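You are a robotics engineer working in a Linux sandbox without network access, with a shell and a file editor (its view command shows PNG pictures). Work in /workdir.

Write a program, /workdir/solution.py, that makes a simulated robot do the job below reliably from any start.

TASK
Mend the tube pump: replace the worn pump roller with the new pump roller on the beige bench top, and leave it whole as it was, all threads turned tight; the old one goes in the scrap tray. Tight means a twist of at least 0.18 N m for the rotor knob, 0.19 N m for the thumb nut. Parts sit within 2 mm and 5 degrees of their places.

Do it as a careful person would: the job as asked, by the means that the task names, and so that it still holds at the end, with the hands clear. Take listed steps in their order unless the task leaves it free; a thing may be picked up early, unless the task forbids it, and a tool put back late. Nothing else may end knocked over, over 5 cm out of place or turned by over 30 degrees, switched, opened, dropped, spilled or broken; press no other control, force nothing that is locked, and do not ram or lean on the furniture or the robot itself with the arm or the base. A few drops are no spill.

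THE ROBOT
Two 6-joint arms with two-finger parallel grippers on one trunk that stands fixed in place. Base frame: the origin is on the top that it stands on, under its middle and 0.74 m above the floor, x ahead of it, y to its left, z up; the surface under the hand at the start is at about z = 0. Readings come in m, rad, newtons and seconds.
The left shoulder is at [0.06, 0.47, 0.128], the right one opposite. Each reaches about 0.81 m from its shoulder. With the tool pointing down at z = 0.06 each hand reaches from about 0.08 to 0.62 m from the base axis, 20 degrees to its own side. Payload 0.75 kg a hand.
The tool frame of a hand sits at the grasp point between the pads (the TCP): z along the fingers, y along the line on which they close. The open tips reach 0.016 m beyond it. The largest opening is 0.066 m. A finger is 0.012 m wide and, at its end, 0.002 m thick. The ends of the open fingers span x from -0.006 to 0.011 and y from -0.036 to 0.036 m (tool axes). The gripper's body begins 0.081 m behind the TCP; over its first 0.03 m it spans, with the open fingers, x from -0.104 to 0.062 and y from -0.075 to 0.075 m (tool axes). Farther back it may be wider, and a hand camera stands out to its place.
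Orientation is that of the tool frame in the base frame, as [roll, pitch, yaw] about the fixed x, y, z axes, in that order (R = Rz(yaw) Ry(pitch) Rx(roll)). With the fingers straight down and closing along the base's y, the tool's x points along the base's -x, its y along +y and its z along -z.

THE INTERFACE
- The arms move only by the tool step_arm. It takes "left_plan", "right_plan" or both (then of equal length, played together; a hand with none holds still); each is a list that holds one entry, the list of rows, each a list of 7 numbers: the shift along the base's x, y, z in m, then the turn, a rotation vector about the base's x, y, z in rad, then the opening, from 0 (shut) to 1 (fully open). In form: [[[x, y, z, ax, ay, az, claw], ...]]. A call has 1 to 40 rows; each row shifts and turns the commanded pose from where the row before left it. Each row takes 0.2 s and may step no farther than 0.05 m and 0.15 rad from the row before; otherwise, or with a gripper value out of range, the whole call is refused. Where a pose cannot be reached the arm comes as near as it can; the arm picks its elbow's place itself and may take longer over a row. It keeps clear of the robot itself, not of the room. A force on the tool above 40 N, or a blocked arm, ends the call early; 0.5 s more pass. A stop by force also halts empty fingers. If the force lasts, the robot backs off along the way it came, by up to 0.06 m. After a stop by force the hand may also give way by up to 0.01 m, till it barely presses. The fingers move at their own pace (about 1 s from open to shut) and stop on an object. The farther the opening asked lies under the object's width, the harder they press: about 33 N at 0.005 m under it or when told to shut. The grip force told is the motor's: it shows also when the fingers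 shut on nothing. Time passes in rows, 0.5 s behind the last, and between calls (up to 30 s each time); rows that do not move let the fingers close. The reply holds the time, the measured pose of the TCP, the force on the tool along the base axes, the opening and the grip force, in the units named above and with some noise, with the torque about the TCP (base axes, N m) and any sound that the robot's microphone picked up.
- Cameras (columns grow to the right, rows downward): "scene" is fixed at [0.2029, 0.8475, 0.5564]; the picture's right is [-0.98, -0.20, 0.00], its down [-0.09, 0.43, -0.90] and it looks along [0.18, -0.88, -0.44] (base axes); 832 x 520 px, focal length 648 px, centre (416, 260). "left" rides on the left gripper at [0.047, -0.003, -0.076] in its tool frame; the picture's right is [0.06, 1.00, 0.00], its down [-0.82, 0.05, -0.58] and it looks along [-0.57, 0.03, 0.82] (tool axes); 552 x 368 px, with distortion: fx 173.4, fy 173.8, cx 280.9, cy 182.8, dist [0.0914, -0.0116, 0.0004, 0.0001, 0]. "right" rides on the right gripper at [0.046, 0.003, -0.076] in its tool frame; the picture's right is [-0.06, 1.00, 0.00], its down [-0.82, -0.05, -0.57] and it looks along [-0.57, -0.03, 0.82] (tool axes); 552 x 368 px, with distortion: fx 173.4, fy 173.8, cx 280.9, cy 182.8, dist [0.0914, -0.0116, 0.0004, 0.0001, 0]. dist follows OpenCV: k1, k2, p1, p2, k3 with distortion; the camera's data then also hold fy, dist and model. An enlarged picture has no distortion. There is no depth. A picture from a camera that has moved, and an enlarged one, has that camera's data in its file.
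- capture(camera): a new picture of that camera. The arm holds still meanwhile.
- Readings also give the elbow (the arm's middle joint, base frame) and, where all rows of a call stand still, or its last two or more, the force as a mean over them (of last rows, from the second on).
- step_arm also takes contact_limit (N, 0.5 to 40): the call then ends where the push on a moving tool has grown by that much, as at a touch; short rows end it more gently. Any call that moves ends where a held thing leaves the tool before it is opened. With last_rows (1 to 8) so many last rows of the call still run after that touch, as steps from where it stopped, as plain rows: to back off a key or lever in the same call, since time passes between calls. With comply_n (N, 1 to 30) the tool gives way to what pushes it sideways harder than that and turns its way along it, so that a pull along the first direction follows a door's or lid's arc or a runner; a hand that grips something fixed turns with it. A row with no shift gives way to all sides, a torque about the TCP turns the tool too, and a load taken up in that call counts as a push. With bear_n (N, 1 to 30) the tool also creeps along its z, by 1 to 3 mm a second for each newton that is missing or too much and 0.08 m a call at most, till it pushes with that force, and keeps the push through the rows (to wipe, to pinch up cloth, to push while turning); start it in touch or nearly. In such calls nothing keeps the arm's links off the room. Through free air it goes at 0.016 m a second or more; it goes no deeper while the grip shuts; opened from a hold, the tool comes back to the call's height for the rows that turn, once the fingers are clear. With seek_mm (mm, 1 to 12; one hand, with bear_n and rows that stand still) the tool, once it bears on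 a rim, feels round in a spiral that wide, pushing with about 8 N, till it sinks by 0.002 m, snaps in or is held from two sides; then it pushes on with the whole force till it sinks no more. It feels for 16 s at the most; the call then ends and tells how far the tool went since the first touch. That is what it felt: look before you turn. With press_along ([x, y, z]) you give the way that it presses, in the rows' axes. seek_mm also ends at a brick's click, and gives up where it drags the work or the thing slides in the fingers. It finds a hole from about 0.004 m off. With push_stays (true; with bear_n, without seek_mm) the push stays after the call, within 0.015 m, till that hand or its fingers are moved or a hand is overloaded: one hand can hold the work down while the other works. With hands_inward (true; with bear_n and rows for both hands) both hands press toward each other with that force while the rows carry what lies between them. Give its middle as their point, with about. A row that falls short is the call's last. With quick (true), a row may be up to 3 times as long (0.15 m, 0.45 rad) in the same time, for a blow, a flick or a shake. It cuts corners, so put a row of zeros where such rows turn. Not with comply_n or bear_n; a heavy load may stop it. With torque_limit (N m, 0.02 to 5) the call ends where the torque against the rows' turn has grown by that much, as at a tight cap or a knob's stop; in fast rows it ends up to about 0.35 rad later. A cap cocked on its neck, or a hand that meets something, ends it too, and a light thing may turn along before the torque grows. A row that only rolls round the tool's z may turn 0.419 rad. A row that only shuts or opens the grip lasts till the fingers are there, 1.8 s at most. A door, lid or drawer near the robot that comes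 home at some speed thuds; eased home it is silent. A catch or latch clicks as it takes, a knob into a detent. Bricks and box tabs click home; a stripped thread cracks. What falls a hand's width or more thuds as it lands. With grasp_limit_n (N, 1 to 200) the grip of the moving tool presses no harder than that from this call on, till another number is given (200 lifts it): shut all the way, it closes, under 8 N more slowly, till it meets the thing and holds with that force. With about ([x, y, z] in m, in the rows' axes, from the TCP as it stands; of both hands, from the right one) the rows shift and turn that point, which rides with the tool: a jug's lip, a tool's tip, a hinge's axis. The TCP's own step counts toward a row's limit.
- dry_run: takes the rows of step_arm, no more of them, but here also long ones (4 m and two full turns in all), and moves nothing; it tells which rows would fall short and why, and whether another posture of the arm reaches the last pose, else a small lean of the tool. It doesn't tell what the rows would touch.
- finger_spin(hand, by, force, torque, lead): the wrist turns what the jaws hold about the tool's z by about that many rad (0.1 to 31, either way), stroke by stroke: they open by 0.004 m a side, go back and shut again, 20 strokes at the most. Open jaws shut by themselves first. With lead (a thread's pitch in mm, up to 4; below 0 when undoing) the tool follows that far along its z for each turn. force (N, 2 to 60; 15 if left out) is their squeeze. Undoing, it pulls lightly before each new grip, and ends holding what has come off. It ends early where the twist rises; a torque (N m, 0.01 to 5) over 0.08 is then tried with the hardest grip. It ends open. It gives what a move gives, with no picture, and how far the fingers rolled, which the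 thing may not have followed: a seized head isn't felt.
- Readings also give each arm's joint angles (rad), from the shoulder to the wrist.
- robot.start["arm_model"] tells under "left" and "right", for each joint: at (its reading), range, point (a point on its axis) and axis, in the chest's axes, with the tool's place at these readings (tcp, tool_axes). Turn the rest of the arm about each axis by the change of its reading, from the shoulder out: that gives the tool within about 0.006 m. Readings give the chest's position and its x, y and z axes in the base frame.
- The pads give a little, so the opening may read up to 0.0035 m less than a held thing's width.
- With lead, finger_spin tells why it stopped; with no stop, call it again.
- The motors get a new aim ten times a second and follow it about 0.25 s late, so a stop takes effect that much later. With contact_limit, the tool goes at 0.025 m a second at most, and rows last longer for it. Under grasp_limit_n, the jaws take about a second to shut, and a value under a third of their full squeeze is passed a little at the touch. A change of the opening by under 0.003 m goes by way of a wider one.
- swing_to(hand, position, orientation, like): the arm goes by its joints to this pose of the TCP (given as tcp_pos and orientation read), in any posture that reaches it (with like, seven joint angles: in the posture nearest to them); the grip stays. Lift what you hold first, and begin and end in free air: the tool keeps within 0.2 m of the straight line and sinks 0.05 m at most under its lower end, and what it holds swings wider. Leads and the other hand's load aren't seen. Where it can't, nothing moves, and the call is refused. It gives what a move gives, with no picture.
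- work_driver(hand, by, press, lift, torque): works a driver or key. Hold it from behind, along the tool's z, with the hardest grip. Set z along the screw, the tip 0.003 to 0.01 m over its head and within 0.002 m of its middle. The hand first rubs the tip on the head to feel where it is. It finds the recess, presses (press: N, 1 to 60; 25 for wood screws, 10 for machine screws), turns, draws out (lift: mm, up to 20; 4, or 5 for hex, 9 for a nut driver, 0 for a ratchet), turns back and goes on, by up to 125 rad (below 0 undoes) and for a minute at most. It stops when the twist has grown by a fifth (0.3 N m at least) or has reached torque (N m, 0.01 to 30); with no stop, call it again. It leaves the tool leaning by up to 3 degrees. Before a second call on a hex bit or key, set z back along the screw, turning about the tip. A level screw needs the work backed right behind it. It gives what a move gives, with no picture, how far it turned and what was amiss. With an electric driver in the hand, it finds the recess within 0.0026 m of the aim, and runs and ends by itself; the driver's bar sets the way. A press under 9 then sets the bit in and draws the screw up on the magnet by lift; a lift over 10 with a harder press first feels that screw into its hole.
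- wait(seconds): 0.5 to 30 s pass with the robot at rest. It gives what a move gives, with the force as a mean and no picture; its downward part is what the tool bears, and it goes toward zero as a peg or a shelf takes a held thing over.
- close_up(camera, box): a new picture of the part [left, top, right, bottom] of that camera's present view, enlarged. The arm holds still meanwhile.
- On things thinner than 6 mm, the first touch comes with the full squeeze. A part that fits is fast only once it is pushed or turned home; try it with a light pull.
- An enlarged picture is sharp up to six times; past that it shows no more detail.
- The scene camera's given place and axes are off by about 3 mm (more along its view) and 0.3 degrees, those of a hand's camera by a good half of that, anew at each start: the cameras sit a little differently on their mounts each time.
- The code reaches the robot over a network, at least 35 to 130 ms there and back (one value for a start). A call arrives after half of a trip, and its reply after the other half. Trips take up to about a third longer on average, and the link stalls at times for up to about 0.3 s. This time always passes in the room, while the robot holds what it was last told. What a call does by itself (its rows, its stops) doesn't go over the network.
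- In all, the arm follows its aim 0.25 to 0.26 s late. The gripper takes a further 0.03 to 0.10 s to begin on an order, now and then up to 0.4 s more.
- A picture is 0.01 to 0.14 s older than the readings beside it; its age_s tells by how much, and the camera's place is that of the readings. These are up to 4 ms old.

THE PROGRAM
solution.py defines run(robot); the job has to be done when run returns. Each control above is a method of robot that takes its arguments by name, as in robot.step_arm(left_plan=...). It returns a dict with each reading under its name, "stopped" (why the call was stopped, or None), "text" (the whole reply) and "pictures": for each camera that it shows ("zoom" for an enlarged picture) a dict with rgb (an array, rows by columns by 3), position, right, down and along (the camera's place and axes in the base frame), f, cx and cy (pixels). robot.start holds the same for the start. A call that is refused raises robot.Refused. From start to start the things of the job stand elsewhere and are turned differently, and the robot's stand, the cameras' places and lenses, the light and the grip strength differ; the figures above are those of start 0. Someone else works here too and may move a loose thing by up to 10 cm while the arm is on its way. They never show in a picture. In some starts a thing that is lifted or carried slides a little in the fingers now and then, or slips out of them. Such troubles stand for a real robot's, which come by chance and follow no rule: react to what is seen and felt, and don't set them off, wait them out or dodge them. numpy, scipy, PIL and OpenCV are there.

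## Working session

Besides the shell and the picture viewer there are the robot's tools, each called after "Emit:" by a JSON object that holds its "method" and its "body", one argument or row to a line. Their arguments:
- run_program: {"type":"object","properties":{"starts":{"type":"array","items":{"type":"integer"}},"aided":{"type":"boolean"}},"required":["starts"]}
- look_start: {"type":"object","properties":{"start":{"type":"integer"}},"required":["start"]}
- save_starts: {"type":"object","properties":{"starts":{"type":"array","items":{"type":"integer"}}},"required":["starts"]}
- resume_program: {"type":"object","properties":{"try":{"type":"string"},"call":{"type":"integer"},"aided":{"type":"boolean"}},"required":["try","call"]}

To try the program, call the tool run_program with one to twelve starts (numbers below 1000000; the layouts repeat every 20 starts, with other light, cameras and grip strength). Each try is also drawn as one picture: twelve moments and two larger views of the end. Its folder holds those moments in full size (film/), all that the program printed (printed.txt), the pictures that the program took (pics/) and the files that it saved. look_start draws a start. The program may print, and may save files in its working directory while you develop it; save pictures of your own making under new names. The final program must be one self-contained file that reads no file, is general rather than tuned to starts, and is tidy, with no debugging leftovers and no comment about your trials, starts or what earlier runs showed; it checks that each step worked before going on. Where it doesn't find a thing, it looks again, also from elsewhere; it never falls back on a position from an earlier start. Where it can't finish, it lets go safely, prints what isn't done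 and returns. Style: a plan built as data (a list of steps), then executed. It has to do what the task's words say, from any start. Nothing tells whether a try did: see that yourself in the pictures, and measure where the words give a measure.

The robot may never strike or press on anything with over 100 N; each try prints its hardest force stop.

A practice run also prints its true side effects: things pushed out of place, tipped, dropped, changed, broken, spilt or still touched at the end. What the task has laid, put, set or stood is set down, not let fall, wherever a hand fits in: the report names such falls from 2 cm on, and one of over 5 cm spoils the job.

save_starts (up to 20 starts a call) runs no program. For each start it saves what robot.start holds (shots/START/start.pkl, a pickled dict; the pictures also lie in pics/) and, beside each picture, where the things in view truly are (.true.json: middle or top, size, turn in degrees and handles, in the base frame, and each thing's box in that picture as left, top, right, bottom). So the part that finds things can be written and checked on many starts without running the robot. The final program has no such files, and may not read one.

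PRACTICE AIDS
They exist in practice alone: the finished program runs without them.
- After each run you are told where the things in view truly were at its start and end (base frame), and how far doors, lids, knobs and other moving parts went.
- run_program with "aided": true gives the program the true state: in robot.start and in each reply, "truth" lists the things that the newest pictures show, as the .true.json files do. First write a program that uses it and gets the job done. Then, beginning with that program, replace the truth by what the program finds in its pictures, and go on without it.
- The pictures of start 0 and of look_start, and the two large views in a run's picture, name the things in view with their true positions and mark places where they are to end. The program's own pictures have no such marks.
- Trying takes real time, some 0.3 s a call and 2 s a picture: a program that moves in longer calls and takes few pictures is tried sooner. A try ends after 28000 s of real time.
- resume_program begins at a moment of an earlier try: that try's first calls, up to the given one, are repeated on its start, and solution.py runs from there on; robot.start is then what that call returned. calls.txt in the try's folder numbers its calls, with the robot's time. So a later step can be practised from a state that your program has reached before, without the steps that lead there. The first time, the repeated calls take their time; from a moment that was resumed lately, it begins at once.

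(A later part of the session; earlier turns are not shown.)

```bash
cd /workdir; cat dev/p4_bench.py dev/p5_parts.py
```

```text
# ---------------------------------------------------------------- the pump, the tray and the bench

CELL = 0.004
CELLS = np.stack(np.meshgrid(np.arange(-0.12, 0.66, CELL), np.arange(-0.52, 0.52, CELL), indexing="ij"), -1)
PLATE = block((-0.064, -0.05, 0.066), (0.064, 0.046, 0.072), 0.002)
CLAMPS = [block((x - 0.0075, -0.048, 0.071), (x + 0.0075, -0.038, 0.089), 0.001) for x in (-0.0315, 0.0315)]
PUMP_EDGES = silhouette([(PLATE, teal_on_white)] + [(clamp, white_on_teal) for clamp in CLAMPS])
PUMP_PRISMS = [(0, 0, (0.07, 0.065), 0, 0.072), (0, 0, (0, 0), 0.036, 0.085), (0, 0, (0, 0), 0.004, 0.119),
               *[(side * 0.05, 0, (0, 0), 0.006, 0.119) for side in (-1, 1)],
               *[(side * 0.016, 0.009, (0, 0), 0.009, 0.1) for side in (-1, 1)]]
PUMP_HULL = np.vstack([block((-0.07, -0.065, 0), (0.07, 0.065, 0.072)), block((-0.063, -0.04, 0.1), (0.063, 0.04, 0.112)),
                       block((-0.063, -0.013, 0.1), (0.063, 0.013, 0.156))])
TRAY_HALF, TRAY_FLOOR, TRAY_RIM = np.array([0.055, 0.04]), 0.004, 0.028
TRAY_HULL = block((*-TRAY_HALF, 0), (*TRAY_HALF, TRAY_RIM))


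def from_above(view, z):
    """The picture's colours on the bench grid at the level z, and which cells it shows."""
    pixels = view.project(np.dstack([CELLS, np.full(CELLS.shape[:2], z)]))
    return sample(view.rgb, pixels), view.shows(pixels)


def outside(points, pose, half):
    """Signed distance of points from an upright rectangle, seen from above."""
    beyond = abs((points[..., :2] - pose[:2, 3]) @ pose[:2, :2]) - half
    return norm(np.maximum(beyond, 0), axis=-1) + np.minimum(beyond.max(-1), 0)


def match_rectangle(evidence, half):
    """The upright pose at which a rectangle has most evidence just inside and least just outside."""
    around = np.stack(np.meshgrid(*[np.arange(-24, 25) * CELL] * 2, indexing="ij"), -1)
    best = (-np.inf, None)
    for yaw in np.radians(np.arange(0, 180, 5)):
        distance = outside(around, upright(0, 0, 0, yaw), half)
        inner, outer = (distance < -0.001) & (distance > -0.014), (distance > 0.002) & (distance < 0.012)
        score = cv2.filter2D(evidence, -1, inner / inner.sum() - outer / outer.sum(), borderType=cv2.BORDER_CONSTANT)
        if score.max() > best[0]:
            best = (score.max(), upright(*CELLS.reshape(-1, 2)[score.argmax()], 0, yaw))
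    return best


def fit_pump(view, guess):
    return Fit([view], PUMP_EDGES, guess, [0.003] * 3 + [0.006] * 3, (12, 8, 4, 2), 22)


def find_pump(view):
    """How well the view shows the pump's teal plate, and a fit of it; the white clamps mark its front."""
    colours, seen = from_above(view, 0.072)
    blue = (colours[..., 2] - colours[..., 1]) / (colours.sum(-1) + 30) > 0.07
    teal = np.clip(tealness(colours) / 0.08 - 1.0, 0, 1) * ~blue
    match, middle = match_rectangle((teal - 0.5) * seen, (0.064, 0.048))
    fits = [Fit([view], PUMP_EDGES, middle @ upright(0, 0, 0, yaw) @ frame((0, 0.002, 0)),
                [0.01] * 3 + [0.05] * 3, (12, 10, 6, 4, 3, 2), 22) for yaw in (0, np.pi)]
    spots = [(x, -0.043, 0.089) for x in (-0.0315, 0.0315)]
    return match, max(fits, key=lambda fit: sample(view.rgb, view.project(apply(fit.pose, spots))).min(-1).sum())


def find_tray(view):
    """How well the view shows the red tray, and its pose."""
    colours, seen = from_above(view, TRAY_RIM - 0.004)
    red = np.clip(redness(colours) / 0.1 - 1.2, 0, 1)
    return match_rectangle((red - 0.5) * seen, TRAY_HALF)


def bare_bench(view):
    """The cells of the bench grid that the view shows to be empty."""
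    colours, seen = from_above(view, 0.0)
    return seen & is_beige(colours)

# ---------------------------------------------------------------- the parts

PITCH = 0.001


@dataclass
class Kind:
    """What a sort of part looks like, and how it is gripped and fitted. Heights count from its foot."""
    colour: object
    edges: object
    prisms: list      # the room it takes up: half length, half width, radius of the corners, top
    hold: float       # the height at which it is gripped
    pad: tuple        # the point of the tool that meets it there
    width: float      # its width between the pads
    stroke: float     # how far it goes down its pins or its thread
    threaded: bool = False
    period: float = 0.0   # the turn after which it fits again; 0 if it is round

    @property
    def radius(self):
        return max(np.hypot(x, y) + radius for x, y, radius, _ in self.prisms)

    @property
    def height(self):
        return max(top for *_, top in self.prisms)

    def grip(self, yaw, lean=0.0):
        return pointing_down((0, 0, self.hold), yaw, lean) @ frame(-np.array(self.pad))

    def bounds(self, pose, margin=0.0):
        return apply(pose, drum(self.radius + margin, 0, self.height))


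def bore(radius, top, x, y):
    return ring(radius, 0, x, y), ring(radius, top, x, y)


NUT = Kind(is_black, silhouette([(drum(0.0065, 0, 0.033, 0.0005), dark), (drum(0.01295, 0.032, 0.044, 0.0007), dark)], True),
           [(0, 0, 0.013, 0.044)], 0.038, (0, 0, 0), 0.0256, 0.007, threaded=True)
KNOB = Kind(is_orange, silhouette([(drum(0.0066, 0, 0.009), orange), (drum(0.0139, 0.008, 0.02, 0.0005), orange)], True),
            [(0, 0, 0.014, 0.02)], 0.014, (0, 0, 0.002), 0.028, 0.007, threaded=True)
GUARD = Kind(is_tinted, silhouette([(np.vstack([drum(0.011, 0, 0.005, 0, x, y) for x in (-0.051, 0.051) for y in (-0.029, 0.029)]), tinted)],
                                   holes=[bore(0.004, 0.005, x, 0) for x in (-0.05, 0.05)]),
             [(0.062, 0.04, 0, 0.005), (0, 0, 0.021, 0.034)], 0.018, (0.003, 0, 0.009), 0.042, 0.012, period=np.pi)
DISC = Kind(is_black, silhouette([(drum(0.027, 0, 0.005, 0.001), dark)],
                                 holes=[bore(0.0035, 0.005, x, y) for x, y in ((0, -0.0185), (-0.016, 0.00925), (0.016, 0.00925))]),
            [(0, 0, 0.027, 0.005), (0, 0, 0.011, 0.013)], 0.009, (0.003, 0, 0.0135), 0.022, 0.02, period=2 * np.pi / 3)
ROLLER = Kind(is_white, silhouette([(drum(0.009, 0, 0.022, 0.0005), white)]),
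              [(0, 0, 0.009, 0.022)], 0.015, (0.003, 0, 0.012), 0.018, 0.027)
WORN_ROLLER = replace(ROLLER, colour=is_brown, edges=silhouette([(drum(0.009, 0, 0.022, 0.0005), dark)]))


@dataclass(eq=False)
class Part:
    name: str
    kind: Kind
    seat: np.ndarray          # its pose on the pump
    place: str = "seat"       # seat, bench, hand, tray or lost
    pose: np.ndarray = None   # its pose off the pump; in the hand, in the tool's frame
    turns: float = 0.0        # how far its thread is undone


def hand_points(gap):
    """Points on the underside of a hand (fingers, rail, camera and rear housing), in the tool's frame."""
    points = []
    for z, low, high, thick in ((0.016, -0.002, 0.008, 0.002), (0.007, -0.005, 0.009, 0.007), (-0.002, -0.008, 0.011, 0.012),
                                (-0.02, -0.015, 0.016, 0.022), (-0.04, -0.025, 0.025, 0.028), (-0.06, -0.025, 0.025, 0.03)):
        points += [(x, side * (gap / 2 + y), z) for x in (low, high) for y in np.linspace(0, thick, 4) for side in (-1, 1)]
    for low, high, half, z in ((-0.03, 0.03, 0.075, -0.077), (0.03, 0.068, 0.022, -0.07), (-0.115, -0.03, 0.026, -0.098)):
        points += [(x, y, z) for x in np.arange(low, high + 0.003, 0.0095) for y in np.linspace(-half, half, int(half / 0.005))]
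    return np.array(points)


def blobs(view, kind):
    """Places on the bench at which the view shows a patch of a kind's colour and size."""
    colours = cv2.GaussianBlur(view.rgb, (0, 0), view.focal / 400)
    mask = cv2.morphologyEx((kind.colour(colours) & (view.hidden == 0)).astype(np.uint8), cv2.MORPH_OPEN, np.ones((3, 3)))
    count, labels, stats, middles = cv2.connectedComponentsWithStats(mask)
    places = []
    for label in range(1, count):
        place = view.on_level(middles[label], 0.9 * kind.prisms[0][-1])
        if norm(place - view.camera[:3, 3]) < 0.6:
            size = stats[label, cv2.CC_STAT_AREA] / max(view.cover(kind.bounds(upright(*place[:2]))).sum(), 1)
            if 0.15 < size < 1.5:
                inner, outer = (cv2.dilate((labels == label).astype(np.uint8), np.ones((k, k))) for k in (7, 15))
                around = colours[(outer > inner) & (view.hidden == 0)]
                if np.sum(off_beige(around) < 0.022) > 0.45 * len(around):
                    places.append(place[:2])
    return places
```

```bash
cd /workdir; cat dev/p6_job.py
```

```text
# ---------------------------------------------------------------- the job

YAWS = np.radians(np.arange(-180, 180, 15))
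LOOKOUT = 0.32        # a height above all that stands on the bench
PLAY = 0.011          # how much wider than a part the fingers open on the pump
FULL_STROKE = 2.85    # how far the last joint is rolled, either way
TIGHT = 0.33          # the twist to be read, of which the joint's friction takes up to 0.1 N m
AIMS = [(0, 0), (0, 0), (0.001, 0), (-0.001, 0), (0, 0.001), (0, -0.001)]


class Job:
    """What is known of the bench and the parts, and the steps that change it."""

    def __init__(self, robot):
        readings = dict(robot.start)
        self.arms = [Arm(robot, readings, side) for side in ("right", "left")]
        self.pump = self.tray = self.room = self.holder = None
        self.rounds = 0
        front = upright(0, -0.0185, 0.076)
        self.parts = {part.name: part for part in (
            Part("left nut", NUT, upright(-0.05, 0, 0.112)), Part("right nut", NUT, upright(0.05, 0, 0.112)),
            Part("guard", GUARD, upright(0, 0, 0.107)), Part("knob", KNOB, upright(0, 0, 0.112)),
            Part("disc", DISC, upright(0, 0, 0.099)), Part("worn roller", WORN_ROLLER, front),
            Part("new roller", ROLLER, front, "lost", np.eye(4)))}

    # -- looking round

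    def look_round(self):
        """Calibrate both arms, find the pump, the tray and the loose parts, and map the bench."""
        self.rounds += 1
        shots = [(arm, shot) for arm in self.arms for shot in self.survey(arm)]
        found = [find_pump(arm.develop(shot)) for arm, shot in shots]
        self.calibrate_at(max(found, key=lambda option: option[0] * option[1].count)[1].pose)
        views = [arm.develop(shot) for arm, shot in shots]
        match, self.tray = max(map(find_tray, views), key=lambda option: option[0])
        if match < 0.5:
            raise Trouble("the scrap tray was not found")
        bare = np.any([bare_bench(view) for view in views], axis=0)
        for part in self.parts.values():
            if part.place in ("bench", "lost"):
                self.find(part, views)
        self.map_bench(bare)

    def survey(self, arm):
        """Shots of the bench from above; each round takes them from other places."""
        self.make_way_for(arm)
        arm.claw = 1.0
        arm.travel(at_height(arm.pose, LOOKOUT), arm.home)
        arm.calibrate_mount()
        shots, side = [], (0.24, 0.18, 0.13)[self.rounds % 3]
        for x in (0.38, 0.28, 0.18, 0.08):
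            arm.travel(pointing_down((x, arm.sign * side, LOOKOUT)))
            shots.append(arm.shoot())
        arm.calibrate_colours(shots)
        return shots

    def calibrate_at(self, pump):
        """Look at the pump from close by with both arms, for its place and their joint offsets."""
        sightings, pump = [], upright(*pump[:2, 3], 0, heading(pump))
        for arm in self.arms[::-1]:
            self.make_way_for(arm)
            for x, y, z, yaw in ((0.07, -0.04, 0.22, 0), (0.06, -0.03, 0.2, 0.4)):
                tool = pointing_down(apply(pump, (-arm.sign * x, y, z)), heading(pump) + np.pi / 2 + arm.sign * yaw)
                arm.travel(at_height(tool, arm.pose[2, 3]), tool)
                view = arm.look(apply(pump, PLATE), 25)
                fit = find_pump(view)[1]
                if fit.count < 100:
                    raise Trouble("the pump was not found")
                sightings.append((arm, view, inv(view.camera) @ fit.pose))
        self.pump = calibrate_joints(sightings, fit.pose)

    def candidates(self, part, views):
        """Places at which the views show something like the part, those with most sightings first."""
        places = []
        for view in views:
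            view.hide(apply(self.pump, PUMP_HULL), 3)
            view.hide(apply(self.tray, TRAY_HULL), 3)
            places += blobs(view, part.kind)
        places = np.reshape([place for place in places if norm(place) > 0.07 and abs(place[1]) < 0.45 and all(
            norm(place - other.pose[:2, 3]) > 0.02 for other in self.parts.values() if other.place == "bench" and other is not part)], (-1, 2))
        found = []
        while len(places):
            near = norm(places[:, None] - places, axis=-1) < 0.02
            group = near[np.argmax(near.sum(1) - 10 * norm(places - part.pose[:2, 3], axis=1))]
            found.append(np.median(places[group], axis=0))
            places = places[~group]
        return found

    def find(self, part, views):
        """Look closely, from above, at each place where the part may be."""
        for place in self.candidates(part, views)[:3]:
            arm = min(self.arms, key=lambda arm: norm(place - arm.shoulder[:2]))
            way = place - arm.shoulder[:2]
            self.make_way_for(arm)
            arm.travel(at_height(arm.pose, LOOKOUT), pointing_down((*place - way / 4, LOOKOUT), np.arctan2(way[1], way[0])))
            if self.sight(arm, part, upright(*place, 0, heading(part.pose)), 0.02):
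                return
        part.place = "lost"

    def sight(self, arm, part, guess, margin):
        """Whether the part stands about where it is guessed; if so, its pose is noted."""
        kind, view = part.kind, arm.look(part.kind.bounds(guess, margin))
        freedom = [0.004, 0.004, 0.0005, 0.005, 0.005, 0.05 * bool(kind.period)]
        fits = [Fit([view], kind.edges, guess, freedom, (25, 12, 6, 3, 2))]
        if fits[0].share < 0.75:
            turns = np.linspace(-0.5, 0.5, 9) * kind.period if kind.period else [0]
            fits += [Fit([view], kind.edges, upright(*place, guess[2, 3], heading(guess) + turn), freedom, (25, 12, 6, 3, 2))
                     for place in self.candidates(part, [copy.deepcopy(view)])[:2] for turn in turns]
        fit = max(fits, key=lambda fit: fit.share * (fit.count > 20))
        if fit.share > 0.55:
            part.place, part.pose = "bench", fit.pose
        return fit.share > 0.55

    def map_bench(self, bare):
        """For each cell of the bench, the distance to the nearest thing that is not part of the job."""
        free = cv2.morphologyEx(bare.astype(np.uint8), cv2.MORPH_OPEN, np.ones((3, 3)))
        for pose, half, radius, _ in self.obstacles():
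            free |= outside(CELLS, pose, half) < radius + 0.016
        free |= outside(CELLS, self.tray, TRAY_HALF) < 0
        self.room = CELL * (cv2.distanceTransform(free, cv2.DIST_L2, 5) - cv2.distanceTransform(1 - free, cv2.DIST_L2, 5))

    def room_at(self, points):
        return sample(self.room, (points[:, 1::-1] - CELLS[0, 0, ::-1]) / CELL)

    def pose_of(self, part):
        if part.place == "seat":
            return shifted(self.pump @ part.seat, UP * np.clip(part.turns * PITCH, 0, part.kind.stroke))
        return part.pose

    def obstacles(self, ignore=None):
        """The things of the job as upright prisms: pose, half sides, radius of the corners, top."""
        prisms = [(self.pump @ frame((x, y, 0)), half, radius, top) for x, y, half, radius, top in PUMP_PRISMS]
        for axis, side in ((0, -1), (0, 1), (1, -1), (1, 1)):
            wall = np.eye(2)[axis] * TRAY_HALF
            prisms.append((self.tray @ upright(*side * wall), TRAY_HALF - wall, 0.002, TRAY_RIM))
        for part in self.parts.values():
            if part is not ignore and part.place in ("seat", "bench"):
                pose = self.pose_of(part)
                prisms += [(pose, (x, y), radius, pose[2, 3] + top) for x, y, radius, top in part.kind.prisms]
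        return prisms

    def refit_pump(self, arm):
        view = arm.look(apply(self.pump, PLATE))
        if self.holder and self.holder[1].kind is not GUARD:
            view.hide(self.holder[1].kind.bounds(view.tool @ self.holder[1].pose))
        fit = fit_pump(view, self.pump)
        if fit.count < 70:
            raise Trouble("the pump is not where it was")
        self.pump = fit.pose
        return view

    def refit_held(self, arm, part):
        """See how the part sits in the fingers; over the pump, the pins would mislead the fit of its turn."""
        kind, view = part.kind, arm.look(part.kind.bounds(arm.pose @ part.pose, 0.006))
        turning = 0.03 * bool(kind.period) * (norm(view.tool[:2, 3] - self.pump[:2, 3]) > 0.05)
        fit = Fit([view], kind.edges, view.tool @ part.pose, [0.003, 0.003, 0.002, 0.03, 0.03, turning], (25, 12, 6, 3, 2))
        if fit.share > 0.45:
            part.pose = inv(view.tool) @ fit.pose

    def clutter_at(self, arm, part, spot, is_ground):
        """The cells round a spot that don't look like its ground, as seen past the held part."""
        view = arm.look(part.kind.bounds(spot, 0.03))
        view.hide(part.kind.bounds(view.tool @ part.pose, 0.003))
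        colours, seen = from_above(view, spot[2, 3])
        return CELLS[seen & ~is_ground(colours) & (norm(CELLS - spot[:2, 3], axis=-1) < part.kind.radius + 0.016)]

    def check_seated(self, arm, part):
        view, seat = self.refit_pump(arm), self.pump @ part.seat
        fit = Fit([view], part.kind.edges, self.pose_of(part), [0.002, 0.002, 0.004, 0.01, 0.01, 0], (8, 5, 3, 2))
        if fit.share < 0.25:
            part.place, part.pose = "lost", self.pump
            raise Trouble(f"the {part.name} is not on the pump")
        if norm(between(self.pose_of(part), fit.pose)[0]) > 0.004:
            raise Trouble(f"the {part.name} is not home")

    # -- choosing and going

    def strain(self, arm, tool, part, lift, margin):
        """How awkward a pose of the hand is: near things, leant, or at the end of the arm's reach."""
        joints, stretch = arm.solve(tool), arm.stretch(shifted(tool, UP * lift))
        if joints is None or abs(joints[5]) > FULL_STROKE or stretch > REACH + 0.004:
            return np.inf
        points = apply(tool, hand_points(part.kind.width + PLAY))
        gaps = [np.min(np.maximum(outside(points, pose, half) - radius, points[:, 2] - top))
                for pose, half, radius, top in self.obstacles(part)]
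        gaps.append(np.min(self.room_at(points) + np.maximum(points[:, 2] - 0.03, 0) / 3))
        gaps.append(norm(np.linspace(arm.shoulder[:2], tool[:2, 3], 30), axis=1).min() - 0.08)
        crowding = np.sum(np.maximum(1 - np.array(gaps) / margin, 0) ** 2)
        leaning = 1 + tool[2, 2]
        return crowding + 6 * leaning + 0.6 * (max(stretch - 0.55, 0) / 0.05) ** 2 + 0.2 * stretch + 0.01 * joints[5] ** 2

    def strains(self, arm, part, pose, grips):
        """The strain of each grip on the part at this pose. On the pump, the camera is best at the front."""
        tools = [pose @ grip for grip in grips]
        if pose[2, 3] < 0.05:
            return np.array([self.strain(arm, tool, part, 0.01, 0.02) for tool in tools])
        lift = part.kind.stroke + 0.005 - (pose[2, 3] - part.seat[2, 3])
        return np.array([self.strain(arm, tool, part, lift, 0.005)
                         + 0.15 * (1 - np.sin(facing(tool) - heading(self.pump))) for tool in tools])

    def best_grip(self, part, goal=None):
        """The strain, the arm and the grip that suit the part where it is and where it is to go."""
        options = []
        for arm in self.arms:
            for lean in (0,) if part.kind.threaded else (0, 0.25, -0.25):
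                grips = [part.kind.grip(yaw, lean) for yaw in YAWS]
                strains = self.strains(arm, part, self.pose_of(part), grips)
                if goal is not None:
                    there = self.strains(arm, part, goal, grips)
                    strains += there if part.kind.period else there.min()
                options.append((strains.min(), arm, grips[strains.argmin()]))
        return min(options, key=lambda option: option[0])

    def easiest_turn(self, arm, part, goal):
        """The goal of a held part, turned about its axis as suits the hand best, and the strain of that."""
        strains = self.strains(arm, part, goal, [upright(0, 0, 0, yaw) @ inv(part.pose) for yaw in YAWS])
        return goal @ upright(0, 0, 0, YAWS[strains.argmin()]), strains.min()

    def parking_spot(self, arm, part, shared):
        """A pose on free bench near the pump that the arm can bring the held part to; if shared, both arms can."""
        cells = CELLS[::2, ::2].reshape(-1, 2)
        room = np.min([self.room_at(cells)] + [outside(cells, pose, half) - radius for pose, half, radius, _ in self.obstacles()], axis=0)
        room = np.min([room, norm(cells, axis=1) - 0.1, outside(cells, self.tray, TRAY_HALF)], axis=0)
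        out = np.max([norm(cells - one.shoulder[:2], axis=1) for one in (self.arms if shared else [arm])], axis=0)
        merit = np.minimum(room - part.kind.radius, 0.07) - 0.1 * norm(cells - self.pump[:2, 3], axis=1)
        merit -= np.maximum(out - 0.53, 0) * 5 if shared else 0.3 * np.maximum(abs(out - 0.34) - 0.08, 0)
        for _ in range(8):
            cell = cells[merit.argmax()]
            spot, strain = self.easiest_turn(arm, part, upright(*cell))
            if strain < 1.5:
                return spot
            merit[norm(cells - cell, axis=1) < 0.04] = -1
        raise Trouble(f"there is no room for the {part.name}")

    def make_way_for(self, arm):
        for other in self.arms:
            if other is not arm and norm(between(other.pose, other.home)[0]) > 0.04:
                other.travel(at_height(other.pose, LOOKOUT), other.home)

    def hover(self, arm, tool):
        """Go up, across and to rest above a pose, with the fingers and their load clear of the pump."""
        self.make_way_for(arm)
        here, hang = arm.pose, norm(self.holder[1].pose[:3, 3]) if self.holder else 0
        level = max(top for *_, top in self.obstacles()) + max(hang, 0.016) + 0.014
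        way = np.linspace(here[:3, 3], tool[:3, 3], 20)
        crossing = np.clip(0.28 - 3 * self.room_at(way).min(), level, LOOKOUT)
        arm.travel(at_height(here, max(crossing, here[2, 3])), at_height(tool, crossing), at_height(tool, level))

    # -- handling

    def approach(self, part, goal=None):
        """Bring the open fingers round the part. Returns the arm and the pose at which it grips."""
        kind, on_pump = part.kind, part.place == "seat"
        strain, arm, grip = self.best_grip(part, goal) if part.place != "lost" else (np.inf, None, None)
        if strain > 12:
            raise Trouble(f"the {part.name} was not found within reach")
        self.make_way_for(arm)
        arm.claw = min(1.0, (kind.width + (PLAY if on_pump else 0.02)) / WIDEST)
        self.hover(arm, self.pose_of(part) @ grip)
        if on_pump:
            self.refit_pump(arm)
        else:
            before = part.pose
            for height in (None, kind.height - kind.hold + 0.03):
                if height:
                    arm.travel(shifted(part.pose @ grip, UP * height))
                if not self.sight(arm, part, part.pose, 0.012) or norm(between(before, part.pose)[0]) > 0.012:
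                    raise Trouble(f"the {part.name} is not where it was")
        tool = self.pose_of(part) @ grip
        above = shifted(tool, UP * (kind.height - kind.hold + 0.02 - kind.pad[2]))
        arm.travel(above)
        arm.settle(above, kind.pad, 0.002, 0.003)
        arm.travel(shifted(tool, UP * 0.003), pace=0.01)
        return arm, tool

    def close_on(self, arm, part, force):
        arm.set_gap(0, grasp_limit_n=force)
        if not -0.006 < arm.gap - part.kind.width < 0.002:
            raise Trouble(f"the fingers missed the {part.name}")

    def regrip(self, arm, part, wound, force):
        """Let go of a threaded part, wind the wrist and take hold of it again."""
        if arm.gap < part.kind.width + PLAY / 2:
            arm.set_gap(part.kind.width + PLAY)
        arm.roll_to(wound)
        pose = self.pose_of(part)
        arm.settle(pose @ part.kind.grip(facing(inv(pose) @ arm.pose)), slack=0.0009, slack_z=0.002, tries=4)
        self.close_on(arm, part, force)

    def turn(self, arm, part, angle, **options):
        """Turn the gripped part on its thread. False if that was cut short."""
        start = arm.wound
        through = arm.roll(angle, rise=-angle * PITCH / (2 * np.pi), **options)
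        part.turns -= (arm.wound - start) / (2 * np.pi)
        return through

    def comes_up(self, arm):
        """Whether a light pull lifts what the hand holds; if not, the pull is taken back."""
        start, pulled = arm.pose[2, 3], 0.0
        while pulled < 0.024 and arm.force[2] > -6:
            arm.nudge(UP * 0.002)
            pulled += 0.002
            if arm.pose[2, 3] > start + 0.003:
                return True
        arm.nudge(-UP * min(pulled, 0.006))
        return False

    def unscrew(self, arm, part):
        """Turn the part off its thread stroke by stroke; a light pull tells when it is free."""
        for _ in range(12):
            self.regrip(arm, part, FULL_STROKE, 11 if part.turns > 0.5 else 25)
            self.turn(arm, part, -FULL_STROKE - arm.wound)
            held = inv(arm.pose) @ self.pose_of(part)
            if part.turns > part.kind.stroke / PITCH - 2 and self.comes_up(arm):
                return held
        raise Trouble(f"the {part.name} does not come off")

    def pick(self, part, goal=None):
        """Take the part from its seat or from the bench. Returns the arm that holds it."""
        arm, tool = self.approach(part, goal)
        if part.place == "seat" and part.kind.threaded:
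            held = self.unscrew(arm, part)
            self.close_on(arm, part, 25)
        else:
            arm.settle(tool, part.kind.pad, slack_z=0.001, slack_yaw=0.02)
            self.close_on(arm, part, 25)
            held = inv(arm.pose) @ self.pose_of(part)
        part.place, part.pose = "hand", shifted(held, (0, -apply(held, (0, 0, part.kind.hold))[1], 0))
        self.holder = (arm, part)
        arm.travel(shifted(arm.pose, UP * (part.kind.stroke + 0.014)), pace=0.006)
        self.refit_held(arm, part)
        return arm

    def fetch(self, part, goal):
        """Pick the part for a goal; where one arm can't do both, by way of a spot that both arms reach."""
        if part.place != "lost" and self.best_grip(part, goal)[0] > 12:
            self.park(self.pick(part), part, shared=True)
        return self.pick(part, goal)

    def lower(self, arm, part, goal, entry=0.0):
        """Step down over the goal until the held part rests on something. Returns its height above the goal.

        Below `entry` the part is on its pins, which guide it.
        """
        foot, owed, free = part.pose[:3, 3], 0.0, 1.0
        for _ in range(40):
            now = arm.pose @ part.pose
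            height = now[2, 3] - goal[2, 3]
            if arm.force[2] > free + 4.5 and owed > 0.001 or owed > 0.018 or height < -0.008:
                break
            if owed < 0.001:
                free = np.clip(arm.force[2], 1.0, free + 1)
            step = 0.004 if 0.007 < height < entry - 0.003 else 0.002
            arm.nudge(*arm.correction_step(shifted(goal, UP * (height - step)) @ inv(part.pose), foot))
            owed = max(0.0, owed + step + (arm.pose @ part.pose)[2, 3] - now[2, 3])
        return height

    def let_go(self, arm, part, place):
        self.holder = None
        part.place, part.pose = place, arm.pose @ part.pose
        arm.nudge(UP * 0.001)
        arm.set_gap(part.kind.width + (PLAY if place == "seat" else 0.02))
        self.withdraw(arm, part)

    def withdraw(self, arm, part):
        arm.travel(shifted(arm.pose, UP * (part.kind.height - part.kind.hold + 0.04)), pace=0.01)

    def set_down(self, arm, part, spot):
        arm.travel(shifted(spot, UP * 0.04) @ inv(part.pose))
        self.refit_held(arm, part)
        above = shifted(spot, UP * 0.01) @ inv(part.pose)
        arm.travel(above, pace=0.012)
        arm.settle(above, part.pose[:3, 3], 0.002, 0.005)
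        self.lower(arm, part, spot)
        self.let_go(arm, part, "bench")
        if not self.sight(arm, part, upright(*part.pose[:2, 3], spot[2, 3], heading(part.pose)), 0.012):
            part.place = "lost"
            raise Trouble(f"the {part.name} does not stand where it was set down")

    def park(self, arm, part, shared=False):
        """Set the held part down on the bench, at a spot that is seen to be free."""
        for _ in range(4):
            spot = self.parking_spot(arm, part, shared)
            self.hover(arm, spot @ inv(part.pose))
            clutter = self.clutter_at(arm, part, spot, is_beige)
            if len(clutter) < 8:
                return self.set_down(arm, part, spot)
            self.room = np.minimum(self.room, norm(CELLS - clutter.mean(0), axis=-1) - 0.02).astype(np.float32)
        raise Trouble(f"there is no free spot for the {part.name}")

    def insert(self, arm, part):
        """Lower the held part on to its pins, or turn it on to its thread; after a miss, aim a little aside."""
        kind = part.kind
        seat = part.seat if kind.period else inv(self.pump) @ self.easiest_turn(arm, part, self.pump @ part.seat)[0]
        self.hover(arm, self.pump @ seat @ inv(part.pose))
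        self.refit_pump(arm)
        self.refit_held(arm, part)
        for aim in AIMS:
            arm.travel(shifted(self.pump @ seat, UP * (kind.stroke + 0.012)) @ inv(part.pose), pace=0.015)
            if kind.threaded:
                arm.roll_to(-FULL_STROKE)
                seat = part.seat @ upright(0, 0, 0, heading(inv(self.pump) @ arm.pose @ part.pose))
            self.refit_pump(arm)
            self.refit_held(arm, part)
            goal = self.pump @ upright(*aim) @ seat
            arm.settle(shifted(goal, UP * (kind.stroke + 0.005)) @ inv(part.pose), part.pose[:3, 3], 0.0004, 0.003, 0.015)
            height = self.lower(arm, part, goal, kind.stroke)
            if kind.threaded:
                part.turns = kind.stroke / PITCH
                self.close_on(arm, part, 11)
                self.turn(arm, part, FULL_STROKE - arm.wound)
            if not self.comes_up(arm) if kind.threaded else height < 0.0028:
                return
        raise Trouble(f"the {part.name} does not go on")

    def nip_up(self, arm, part):
        """Turn a part that has met its seat on in small steps. False if the twist does not come."""
        self.regrip(arm, part, 0.0, 33)
        twists = [0.0, 0.0]
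        for _ in range(24):
            self.turn(arm, part, 0.05)
            twists.append(arm.twist)
            if np.mean(twists[-3:]) > TIGHT:
                return True
        return False

    def free_hands(self):
        """After a trouble: let go of what is fast, and set down what is still held."""
        held, self.holder = self.holder, None
        if held:
            arm, part = held
            if arm.gap < part.kind.width - 0.006:
                part.place, part.pose = "lost", upright(*arm.pose[:2, 3], 0, heading(arm.pose @ part.pose))
            elif self.comes_up(arm):
                self.holder = held
                self.park(arm, part)
            else:
                self.let_go(arm, part, "seat")
        for arm in self.arms:
            if arm.claw == 0:
                arm.set_gap(max(arm.gap + PLAY, 0.029))
            arm.travel(at_height(arm.pose, LOOKOUT), pace=0.015)

    # -- the steps of the plan

    def take_off(self, name):
        part = self.parts[name]
        if part.place != "bench":
            self.park(self.pick(part), part)

    def scrap(self, name):
        part, floor = self.parts[name], shifted(self.tray, UP * TRAY_FLOOR)
        arm = self.fetch(part, floor)
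        spot = self.easiest_turn(arm, part, floor)[0]
        self.hover(arm, spot @ inv(part.pose))
        if len(self.clutter_at(arm, part, spot, is_red)) > 12:
            raise Trouble("the scrap tray is not where it was")
        self.set_down(arm, part, spot)
        part.place = "tray"

    def put_on(self, name):
        part = self.parts[name]
        arm = self.fetch(part, self.pump @ part.seat)
        self.insert(arm, part)
        self.let_go(arm, part, "seat")
        self.check_seated(arm, part)

    def tighten(self, name):
        part = self.parts[name]
        arm, _ = self.approach(part)
        for _ in range(12):
            self.regrip(arm, part, -FULL_STROKE, 11)
            through = self.turn(arm, part, FULL_STROKE - arm.wound, pace=0.41 if part.turns > 2.2 else 0.2, torque_limit=0.09)
            if not through and self.nip_up(arm, part):
                arm.set_gap(part.kind.width + PLAY)
                self.withdraw(arm, part)
                part.turns = 0.0
                return self.check_seated(arm, part)
        raise Trouble(f"the {part.name} does not get tight")

    def stand_clear(self):
        for arm in self.arms:
            arm.travel(at_height(arm.pose, LOOKOUT), arm.home)


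# ---------------------------------------------------------------- the plan

PLAN = [
    ("look_round",),
    ("take_off", "left nut"),
    ("take_off", "right nut"),
    ("take_off", "guard"),
    ("take_off", "knob"),
    ("take_off", "disc"),
    ("scrap", "worn roller"),
    ("put_on", "new roller"),
    ("put_on", "disc"),
    ("put_on", "knob"),
    ("tighten", "knob"),
    ("put_on", "guard"),
    ("put_on", "left nut"),
    ("tighten", "left nut"),
    ("put_on", "right nut"),
    ("tighten", "right nut"),
    ("stand_clear",),
]
TRIES = 4


def succeeds(robot, *actions):
    """Carry out these actions; False, with a word on why, at the first that does not work."""
    try:
        for action, *arguments in actions:
            action(*arguments)
    except (Trouble, robot.Refused) as trouble:
        print(f"Trouble: {trouble}")
        return False
    return True


def execute(robot, job, plan):
    """Carry out each step; after a trouble, free the hands, look round anew and try the step again."""
    for index, (verb, *names) in enumerate(plan):
        step = (getattr(job, verb), *names)
        again = [(job.free_hands,), step] if verb == "look_round" else [(job.free_hands,), (job.look_round,), step]
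        if not (succeeds(robot, step) or any(succeeds(robot, *again) for _ in range(TRIES - 1))):
            succeeds(robot, (job.free_hands,), (job.stand_clear,))
            print("Not done:", "; ".join(" ".join(left).replace("_", " ") for left in plan[index:]))
            return
    print("The pump is mended.")


def run(robot):
    execute(robot, Job(robot), PLAN)
```

```bash
cd /workdir; cat dev/hook.py dev/x3.py dev/lib.py dev/build.sh tmp/lg.py; nproc; free -g
```

```text
# ======== dev only ========
import pickle, os, time
np.set_printoptions(suppress=True, linewidth=200, precision=4)
CAP=[1300,4200]
class Spy:
    def __init__(s, robot, n=0): s._r=robot; s.start=robot.start; s.Refused=robot.Refused; s.n=n; s.log=[]; s.truth=robot.start.get('truth'); s.t0=time.time()
    def __getattr__(s, name):
        def f(**k):
            if s.n>CAP[0] or time.time()-s.t0>CAP[1]: raise RuntimeError('dev cap')
            t0=time.time(); r=getattr(s._r,name)(**k); s.n+=1; r['wall']=time.time()-t0; s.t=r.get('t',getattr(s,'__dict__').get('t',0))
            if r.get('truth'): s.truth=r['truth']
            if name=='step_arm' and (extra(r) or r['stopped']): print('   !',s.n,r['stopped'],extra(r))
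            s.log.append((s.n,name,k,{a:b for a,b in r.items() if a!='pictures'})); return r
        return f
def mm(v): return np.round(np.array(v)*1000,1).tolist()
def dg(v): return np.round(np.degrees(v),1).tolist()
def show(T): return f'{mm(T[:3,3])} tilt {dg(T[:2,2])} yaw {dg(heading(T))}'
def extra(r): return ' | '.join(l for l in r['text'].split('\n') if not l.startswith(('left_','right_','left joints allow','right joints allow','chest','t:','stops so far')))
def state(name,obj,robot):
    G=globals()
    class P(pickle.Pickler):
        def persistent_id(s,o):
            if o is robot: return 'robot'
            if isinstance(o,Kind): return next(k for k in G if G[k] is o)
            n=getattr(o,'__name__',None)
            if isinstance(n,str) and G.get(n) is o and getattr(o,'__module__','')==__name__: return n
    P(open(f'state_{name}.pkl','wb')).dump((robot.n,obj)); print('STATE',name,'call',robot.n)
def restore(path,robot):
    G=globals()
    class U(pickle.Unpickler):
        def persistent_load(s,i): return robot if i=='robot' else G[i]
    robot.n,obj=U(open(path,'rb')).load(); return obj
VIEWS=[]; FITS=[]
_shoot=Arm.shoot
def _spy_shoot(self,*a,**k):
    shot=_shoot(self,*a,**k); v=self.develop(shot); shot[0]['index']=len(VIEWS)
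    VIEWS.append(dict(side=self.side,camera=v.camera,tool=v.tool,read_pose=v.read_pose,joints=v.joints,gap=self.gap,gains=self.gains.copy(),f=v.focal,centre=v.centre,n=self.robot.n,truth=self.robot.truth,mount=self.mount,offsets=self.offsets.copy(),pic={a:b for a,b in shot[0].items() if a!='rgb'}))
    return shot
Arm.shoot=_spy_shoot
def overlay(v,source,pose,colour,im=None):
    if im is None: im=cv2.resize(np.clip(v.rgb,0,255).astype(np.uint8),None,fx=2,fy=2,interpolation=cv2.INTER_CUBIC)
    for pts,n,r in source(v,pose):
        for p in (v.project(pts) if len(pts) else []): cv2.circle(im,(int(p[0]*2+1),int(p[1]*2+1)),1,colour,-1)
    return im
def load_views(run):
    import glob
    out=[]
    for d,f in zip(pickle.load(open(run+'/views.pkl','rb')),sorted(glob.glob(run+'/pics/*_zoom.png'),key=lambda f:int(os.path.basename(f).split('_')[0]))):
        v=View(dict(rgb=cv2.imread(f)[...,::-1],f=d['f'],cx=d['centre'][0]+.5,cy=d['centre'][1]+.5),d['camera'],d['gains'])
        for k in d:
            if k not in('centre',): setattr(v,k,d[k])
        for side in (-1,1): v.hide(apply(v.tool,(np.vstack([FINGER_TIP,FINGER_BACK])+(0,d['gap']/2,0))*(1,side,1)))
        v.file=f; v.shot=(dict(d.get('pic',{}),rgb=cv2.imread(f)[...,::-1]),d['joints'],d['gap']); out.append(v)
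    return out
def montage(ims,path,cols=3,scale=1):
    ims=[cv2.resize(np.clip(i,0,255).astype(np.uint8),None,fx=scale,fy=scale,interpolation=cv2.INTER_AREA) for i in ims]
    ims+= [ims[0]*0]*(-len(ims)%cols); cv2.imwrite(path,np.vstack([np.hstack(ims[i:i+cols]) for i in range(0,len(ims),cols)])[...,::-1])
TRUE={'left nut':'thumb nut','right nut':'thumb nut','guard':'pump guard','knob':'rotor knob','disc':'rotor disc','worn roller':'worn pump roller','new roller':'pump roller'}
ROBOT=[None]; DEPTH=[0]
def brief(x):
    if isinstance(x,Part): return x.name
    if isinstance(x,Arm): return x.side
    if isinstance(x,np.ndarray): return show(x) if x.shape==(4,4) else str(x)
    if isinstance(x,np.floating): return f'{x:.4f}'
    if isinstance(x,tuple): return ' '.join(brief(i) for i in x)
    if isinstance(x,list): return '..'
    if isinstance(x,float): return f'{x:.4f}'
    return str(x)
def trace(cls,name):
    f=getattr(cls,name)
    def g(self,*a,**k):
        r=ROBOT[0]; n=r.n if r else 0; out='?'
        try:
            out=f(self,*a,**k); return out
        except Exception as e: out=f'RAISED {type(e).__name__} {e}'; raise
        finally:
            arm=self if isinstance(self,Arm) else next((x for x in a if isinstance(x,Arm)),None)
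            if r: print(f'[{n}-{r.n} t{r.__dict__.get("t",0):.0f}] {name}({" ".join(brief(x) for x in a if isinstance(x,(Part,Arm,str)))})',brief(out) if out is not None else '',*([f'F{arm.force.round(0).tolist()} gap {arm.gap*1000:.1f}'] if arm else []))
    setattr(cls,name,g)
_fit=Fit.__init__
def _spy_fit(self,views,source,pose,*a,**k):
    _fit(self,views,source,pose,*a,**k)
    import sys; who=sys._getframe(1).f_code.co_name
    if ROBOT[0] and who not in('find_pump','<listcomp>','<genexpr>') and VIEWS:
        d=inv(pose)@self.pose; i=len(VIEWS)-1; VIEWS[-1].setdefault('fits',[]).append((who,pose,self.pose))
        print(f'      v{i} {who} {self.share:.2f}/{self.count} moved {mm(d[:3,3]+d[:3,2]*.11*(who=="fit_pump")-UP*.11*(who=="fit_pump"))} {dg(between(np.eye(4),d)[1])}')
Fit.__init__=_spy_fit

import builtins,traceback
def dev_run(robot,body):
    robot=Spy(robot); ROBOT[0]=robot; out=open('trace.txt','w',buffering=1)
    globals()['print']=lambda *a,**k: builtins.print(*a,**k,file=out)
    try: body(robot)
    except Exception: t=traceback.format_exc(); out.write(t); builtins.print(t[-400:])
    finally: pickle.dump(robot.log,open('log.pkl','wb')); pickle.dump(VIEWS,open('views.pkl','wb'))
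for n in 'look_round find sight best_grip parking_spot comes_up unscrew lower pick set_down insert nip_up check_seated free_hands'.split(): trace(Job,n)
trace(Arm,'settle') if 0 else None
_turn=Job.turn
def _t(s,arm,part,angle,**k):
    r=_turn(s,arm,part,angle,**k); P=inv(s.pump@part.seat)@arm.pose
    print(f'    turn {arm.side} {angle:.2f} {r} turns {part.turns:.2f} twist {arm.twist:.2f} at {mm(P[:3,3]-UP*part.kind.hold)} F{arm.force.round(0).tolist()} gap {arm.gap*1000:.1f}'); return r
Job.turn=_t
_cl=Job.clutter_at
def _c(s,*a):
    r=_cl(s,*a); print('      clutter',len(r)); return r
Job.clutter_at=_c
def _wrap(verb):
    f=getattr(Job,verb)
    def g(s,*a):
        print('=====',verb,*a); r=f(s,*a); state(verb+'_'+'_'.join(a).replace(' ','_'),s,ROBOT[0]); return r
    setattr(Job,verb,g)
for v in 'look_round take_off scrap put_on tighten'.split(): _wrap(v)
_run=run
def summary():
    L=open('trace.txt').read().split('\n'); builtins.print('calls',ROBOT[0].n,'t',round(ROBOT[0].t),*[l[:110] for l in L if l.startswith(('Trouble','Not done','The pump'))][:8],sep=' | ')
def body(robot):
    RESUME
def run(robot): dev_run(robot,body); summary()
import glob
for f in sorted(glob.glob('/workdir/dev/p[0-9]_*.py'))+['/workdir/dev/hook.py']: exec(compile(open(f).read(),f,'exec'))
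# usage: build.sh [statefile stepindex]
cd /workdir; cat dev/p[0-9]_*.py dev/hook.py dev/x3.py > solution.py
if [ -n "$1" ]; then R="execute(robot,restore('$1',robot),PLAN[$2:$3])"; else R="_run(robot)"; fi
python3 - "$R" <<'P'
import sys,ast
s=open('/workdir/solution.py').read().replace('    RESUME','    '+sys.argv[1]); ast.parse(s); open('/workdir/solution.py','w').write(s)
P
date
import pickle,numpy as np,sys
np.set_printoptions(suppress=True,linewidth=200,precision=1)
L=pickle.load(open(sys.argv[1]+'/log.pkl','rb')); lo,hi=int(sys.argv[2]),int(sys.argv[3]); prev={}
for n,name,k,r in L:
    for s in('left','right'):
        if name=='step_arm' and s+'_plan' in k:
            rows=np.array(k[s+'_plan'][0]); p=np.array(r[s+'_tcp_pos'])*1000
            if lo<=n<=hi: print(n,s[0],len(rows),'cmd',rows[:,:3].sum(0)*1000,np.degrees(rows[:,3:6].sum(0)),'went',p-prev.get(s,p),'F',r[s+'_ft_force'],'gap',round(r[s+'_finger_gap']*1000,1),'q',np.round(np.array(r[s+'_joint angles'])[[0,1,3,4,5,6]],2).tolist(),[l[:90] for l in r['text'].split('\n') if 'reach' in l or 'stopped' in l or 'hear' in l or 'sound' in l] or '')
            prev[s]=p
    if name!='step_arm' and lo<=n<=hi: print(n,name)
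2
               total        used        free      shared  buff/cache   available
Mem:               3           0           3           0           0           3
Swap:              0           0           0
```

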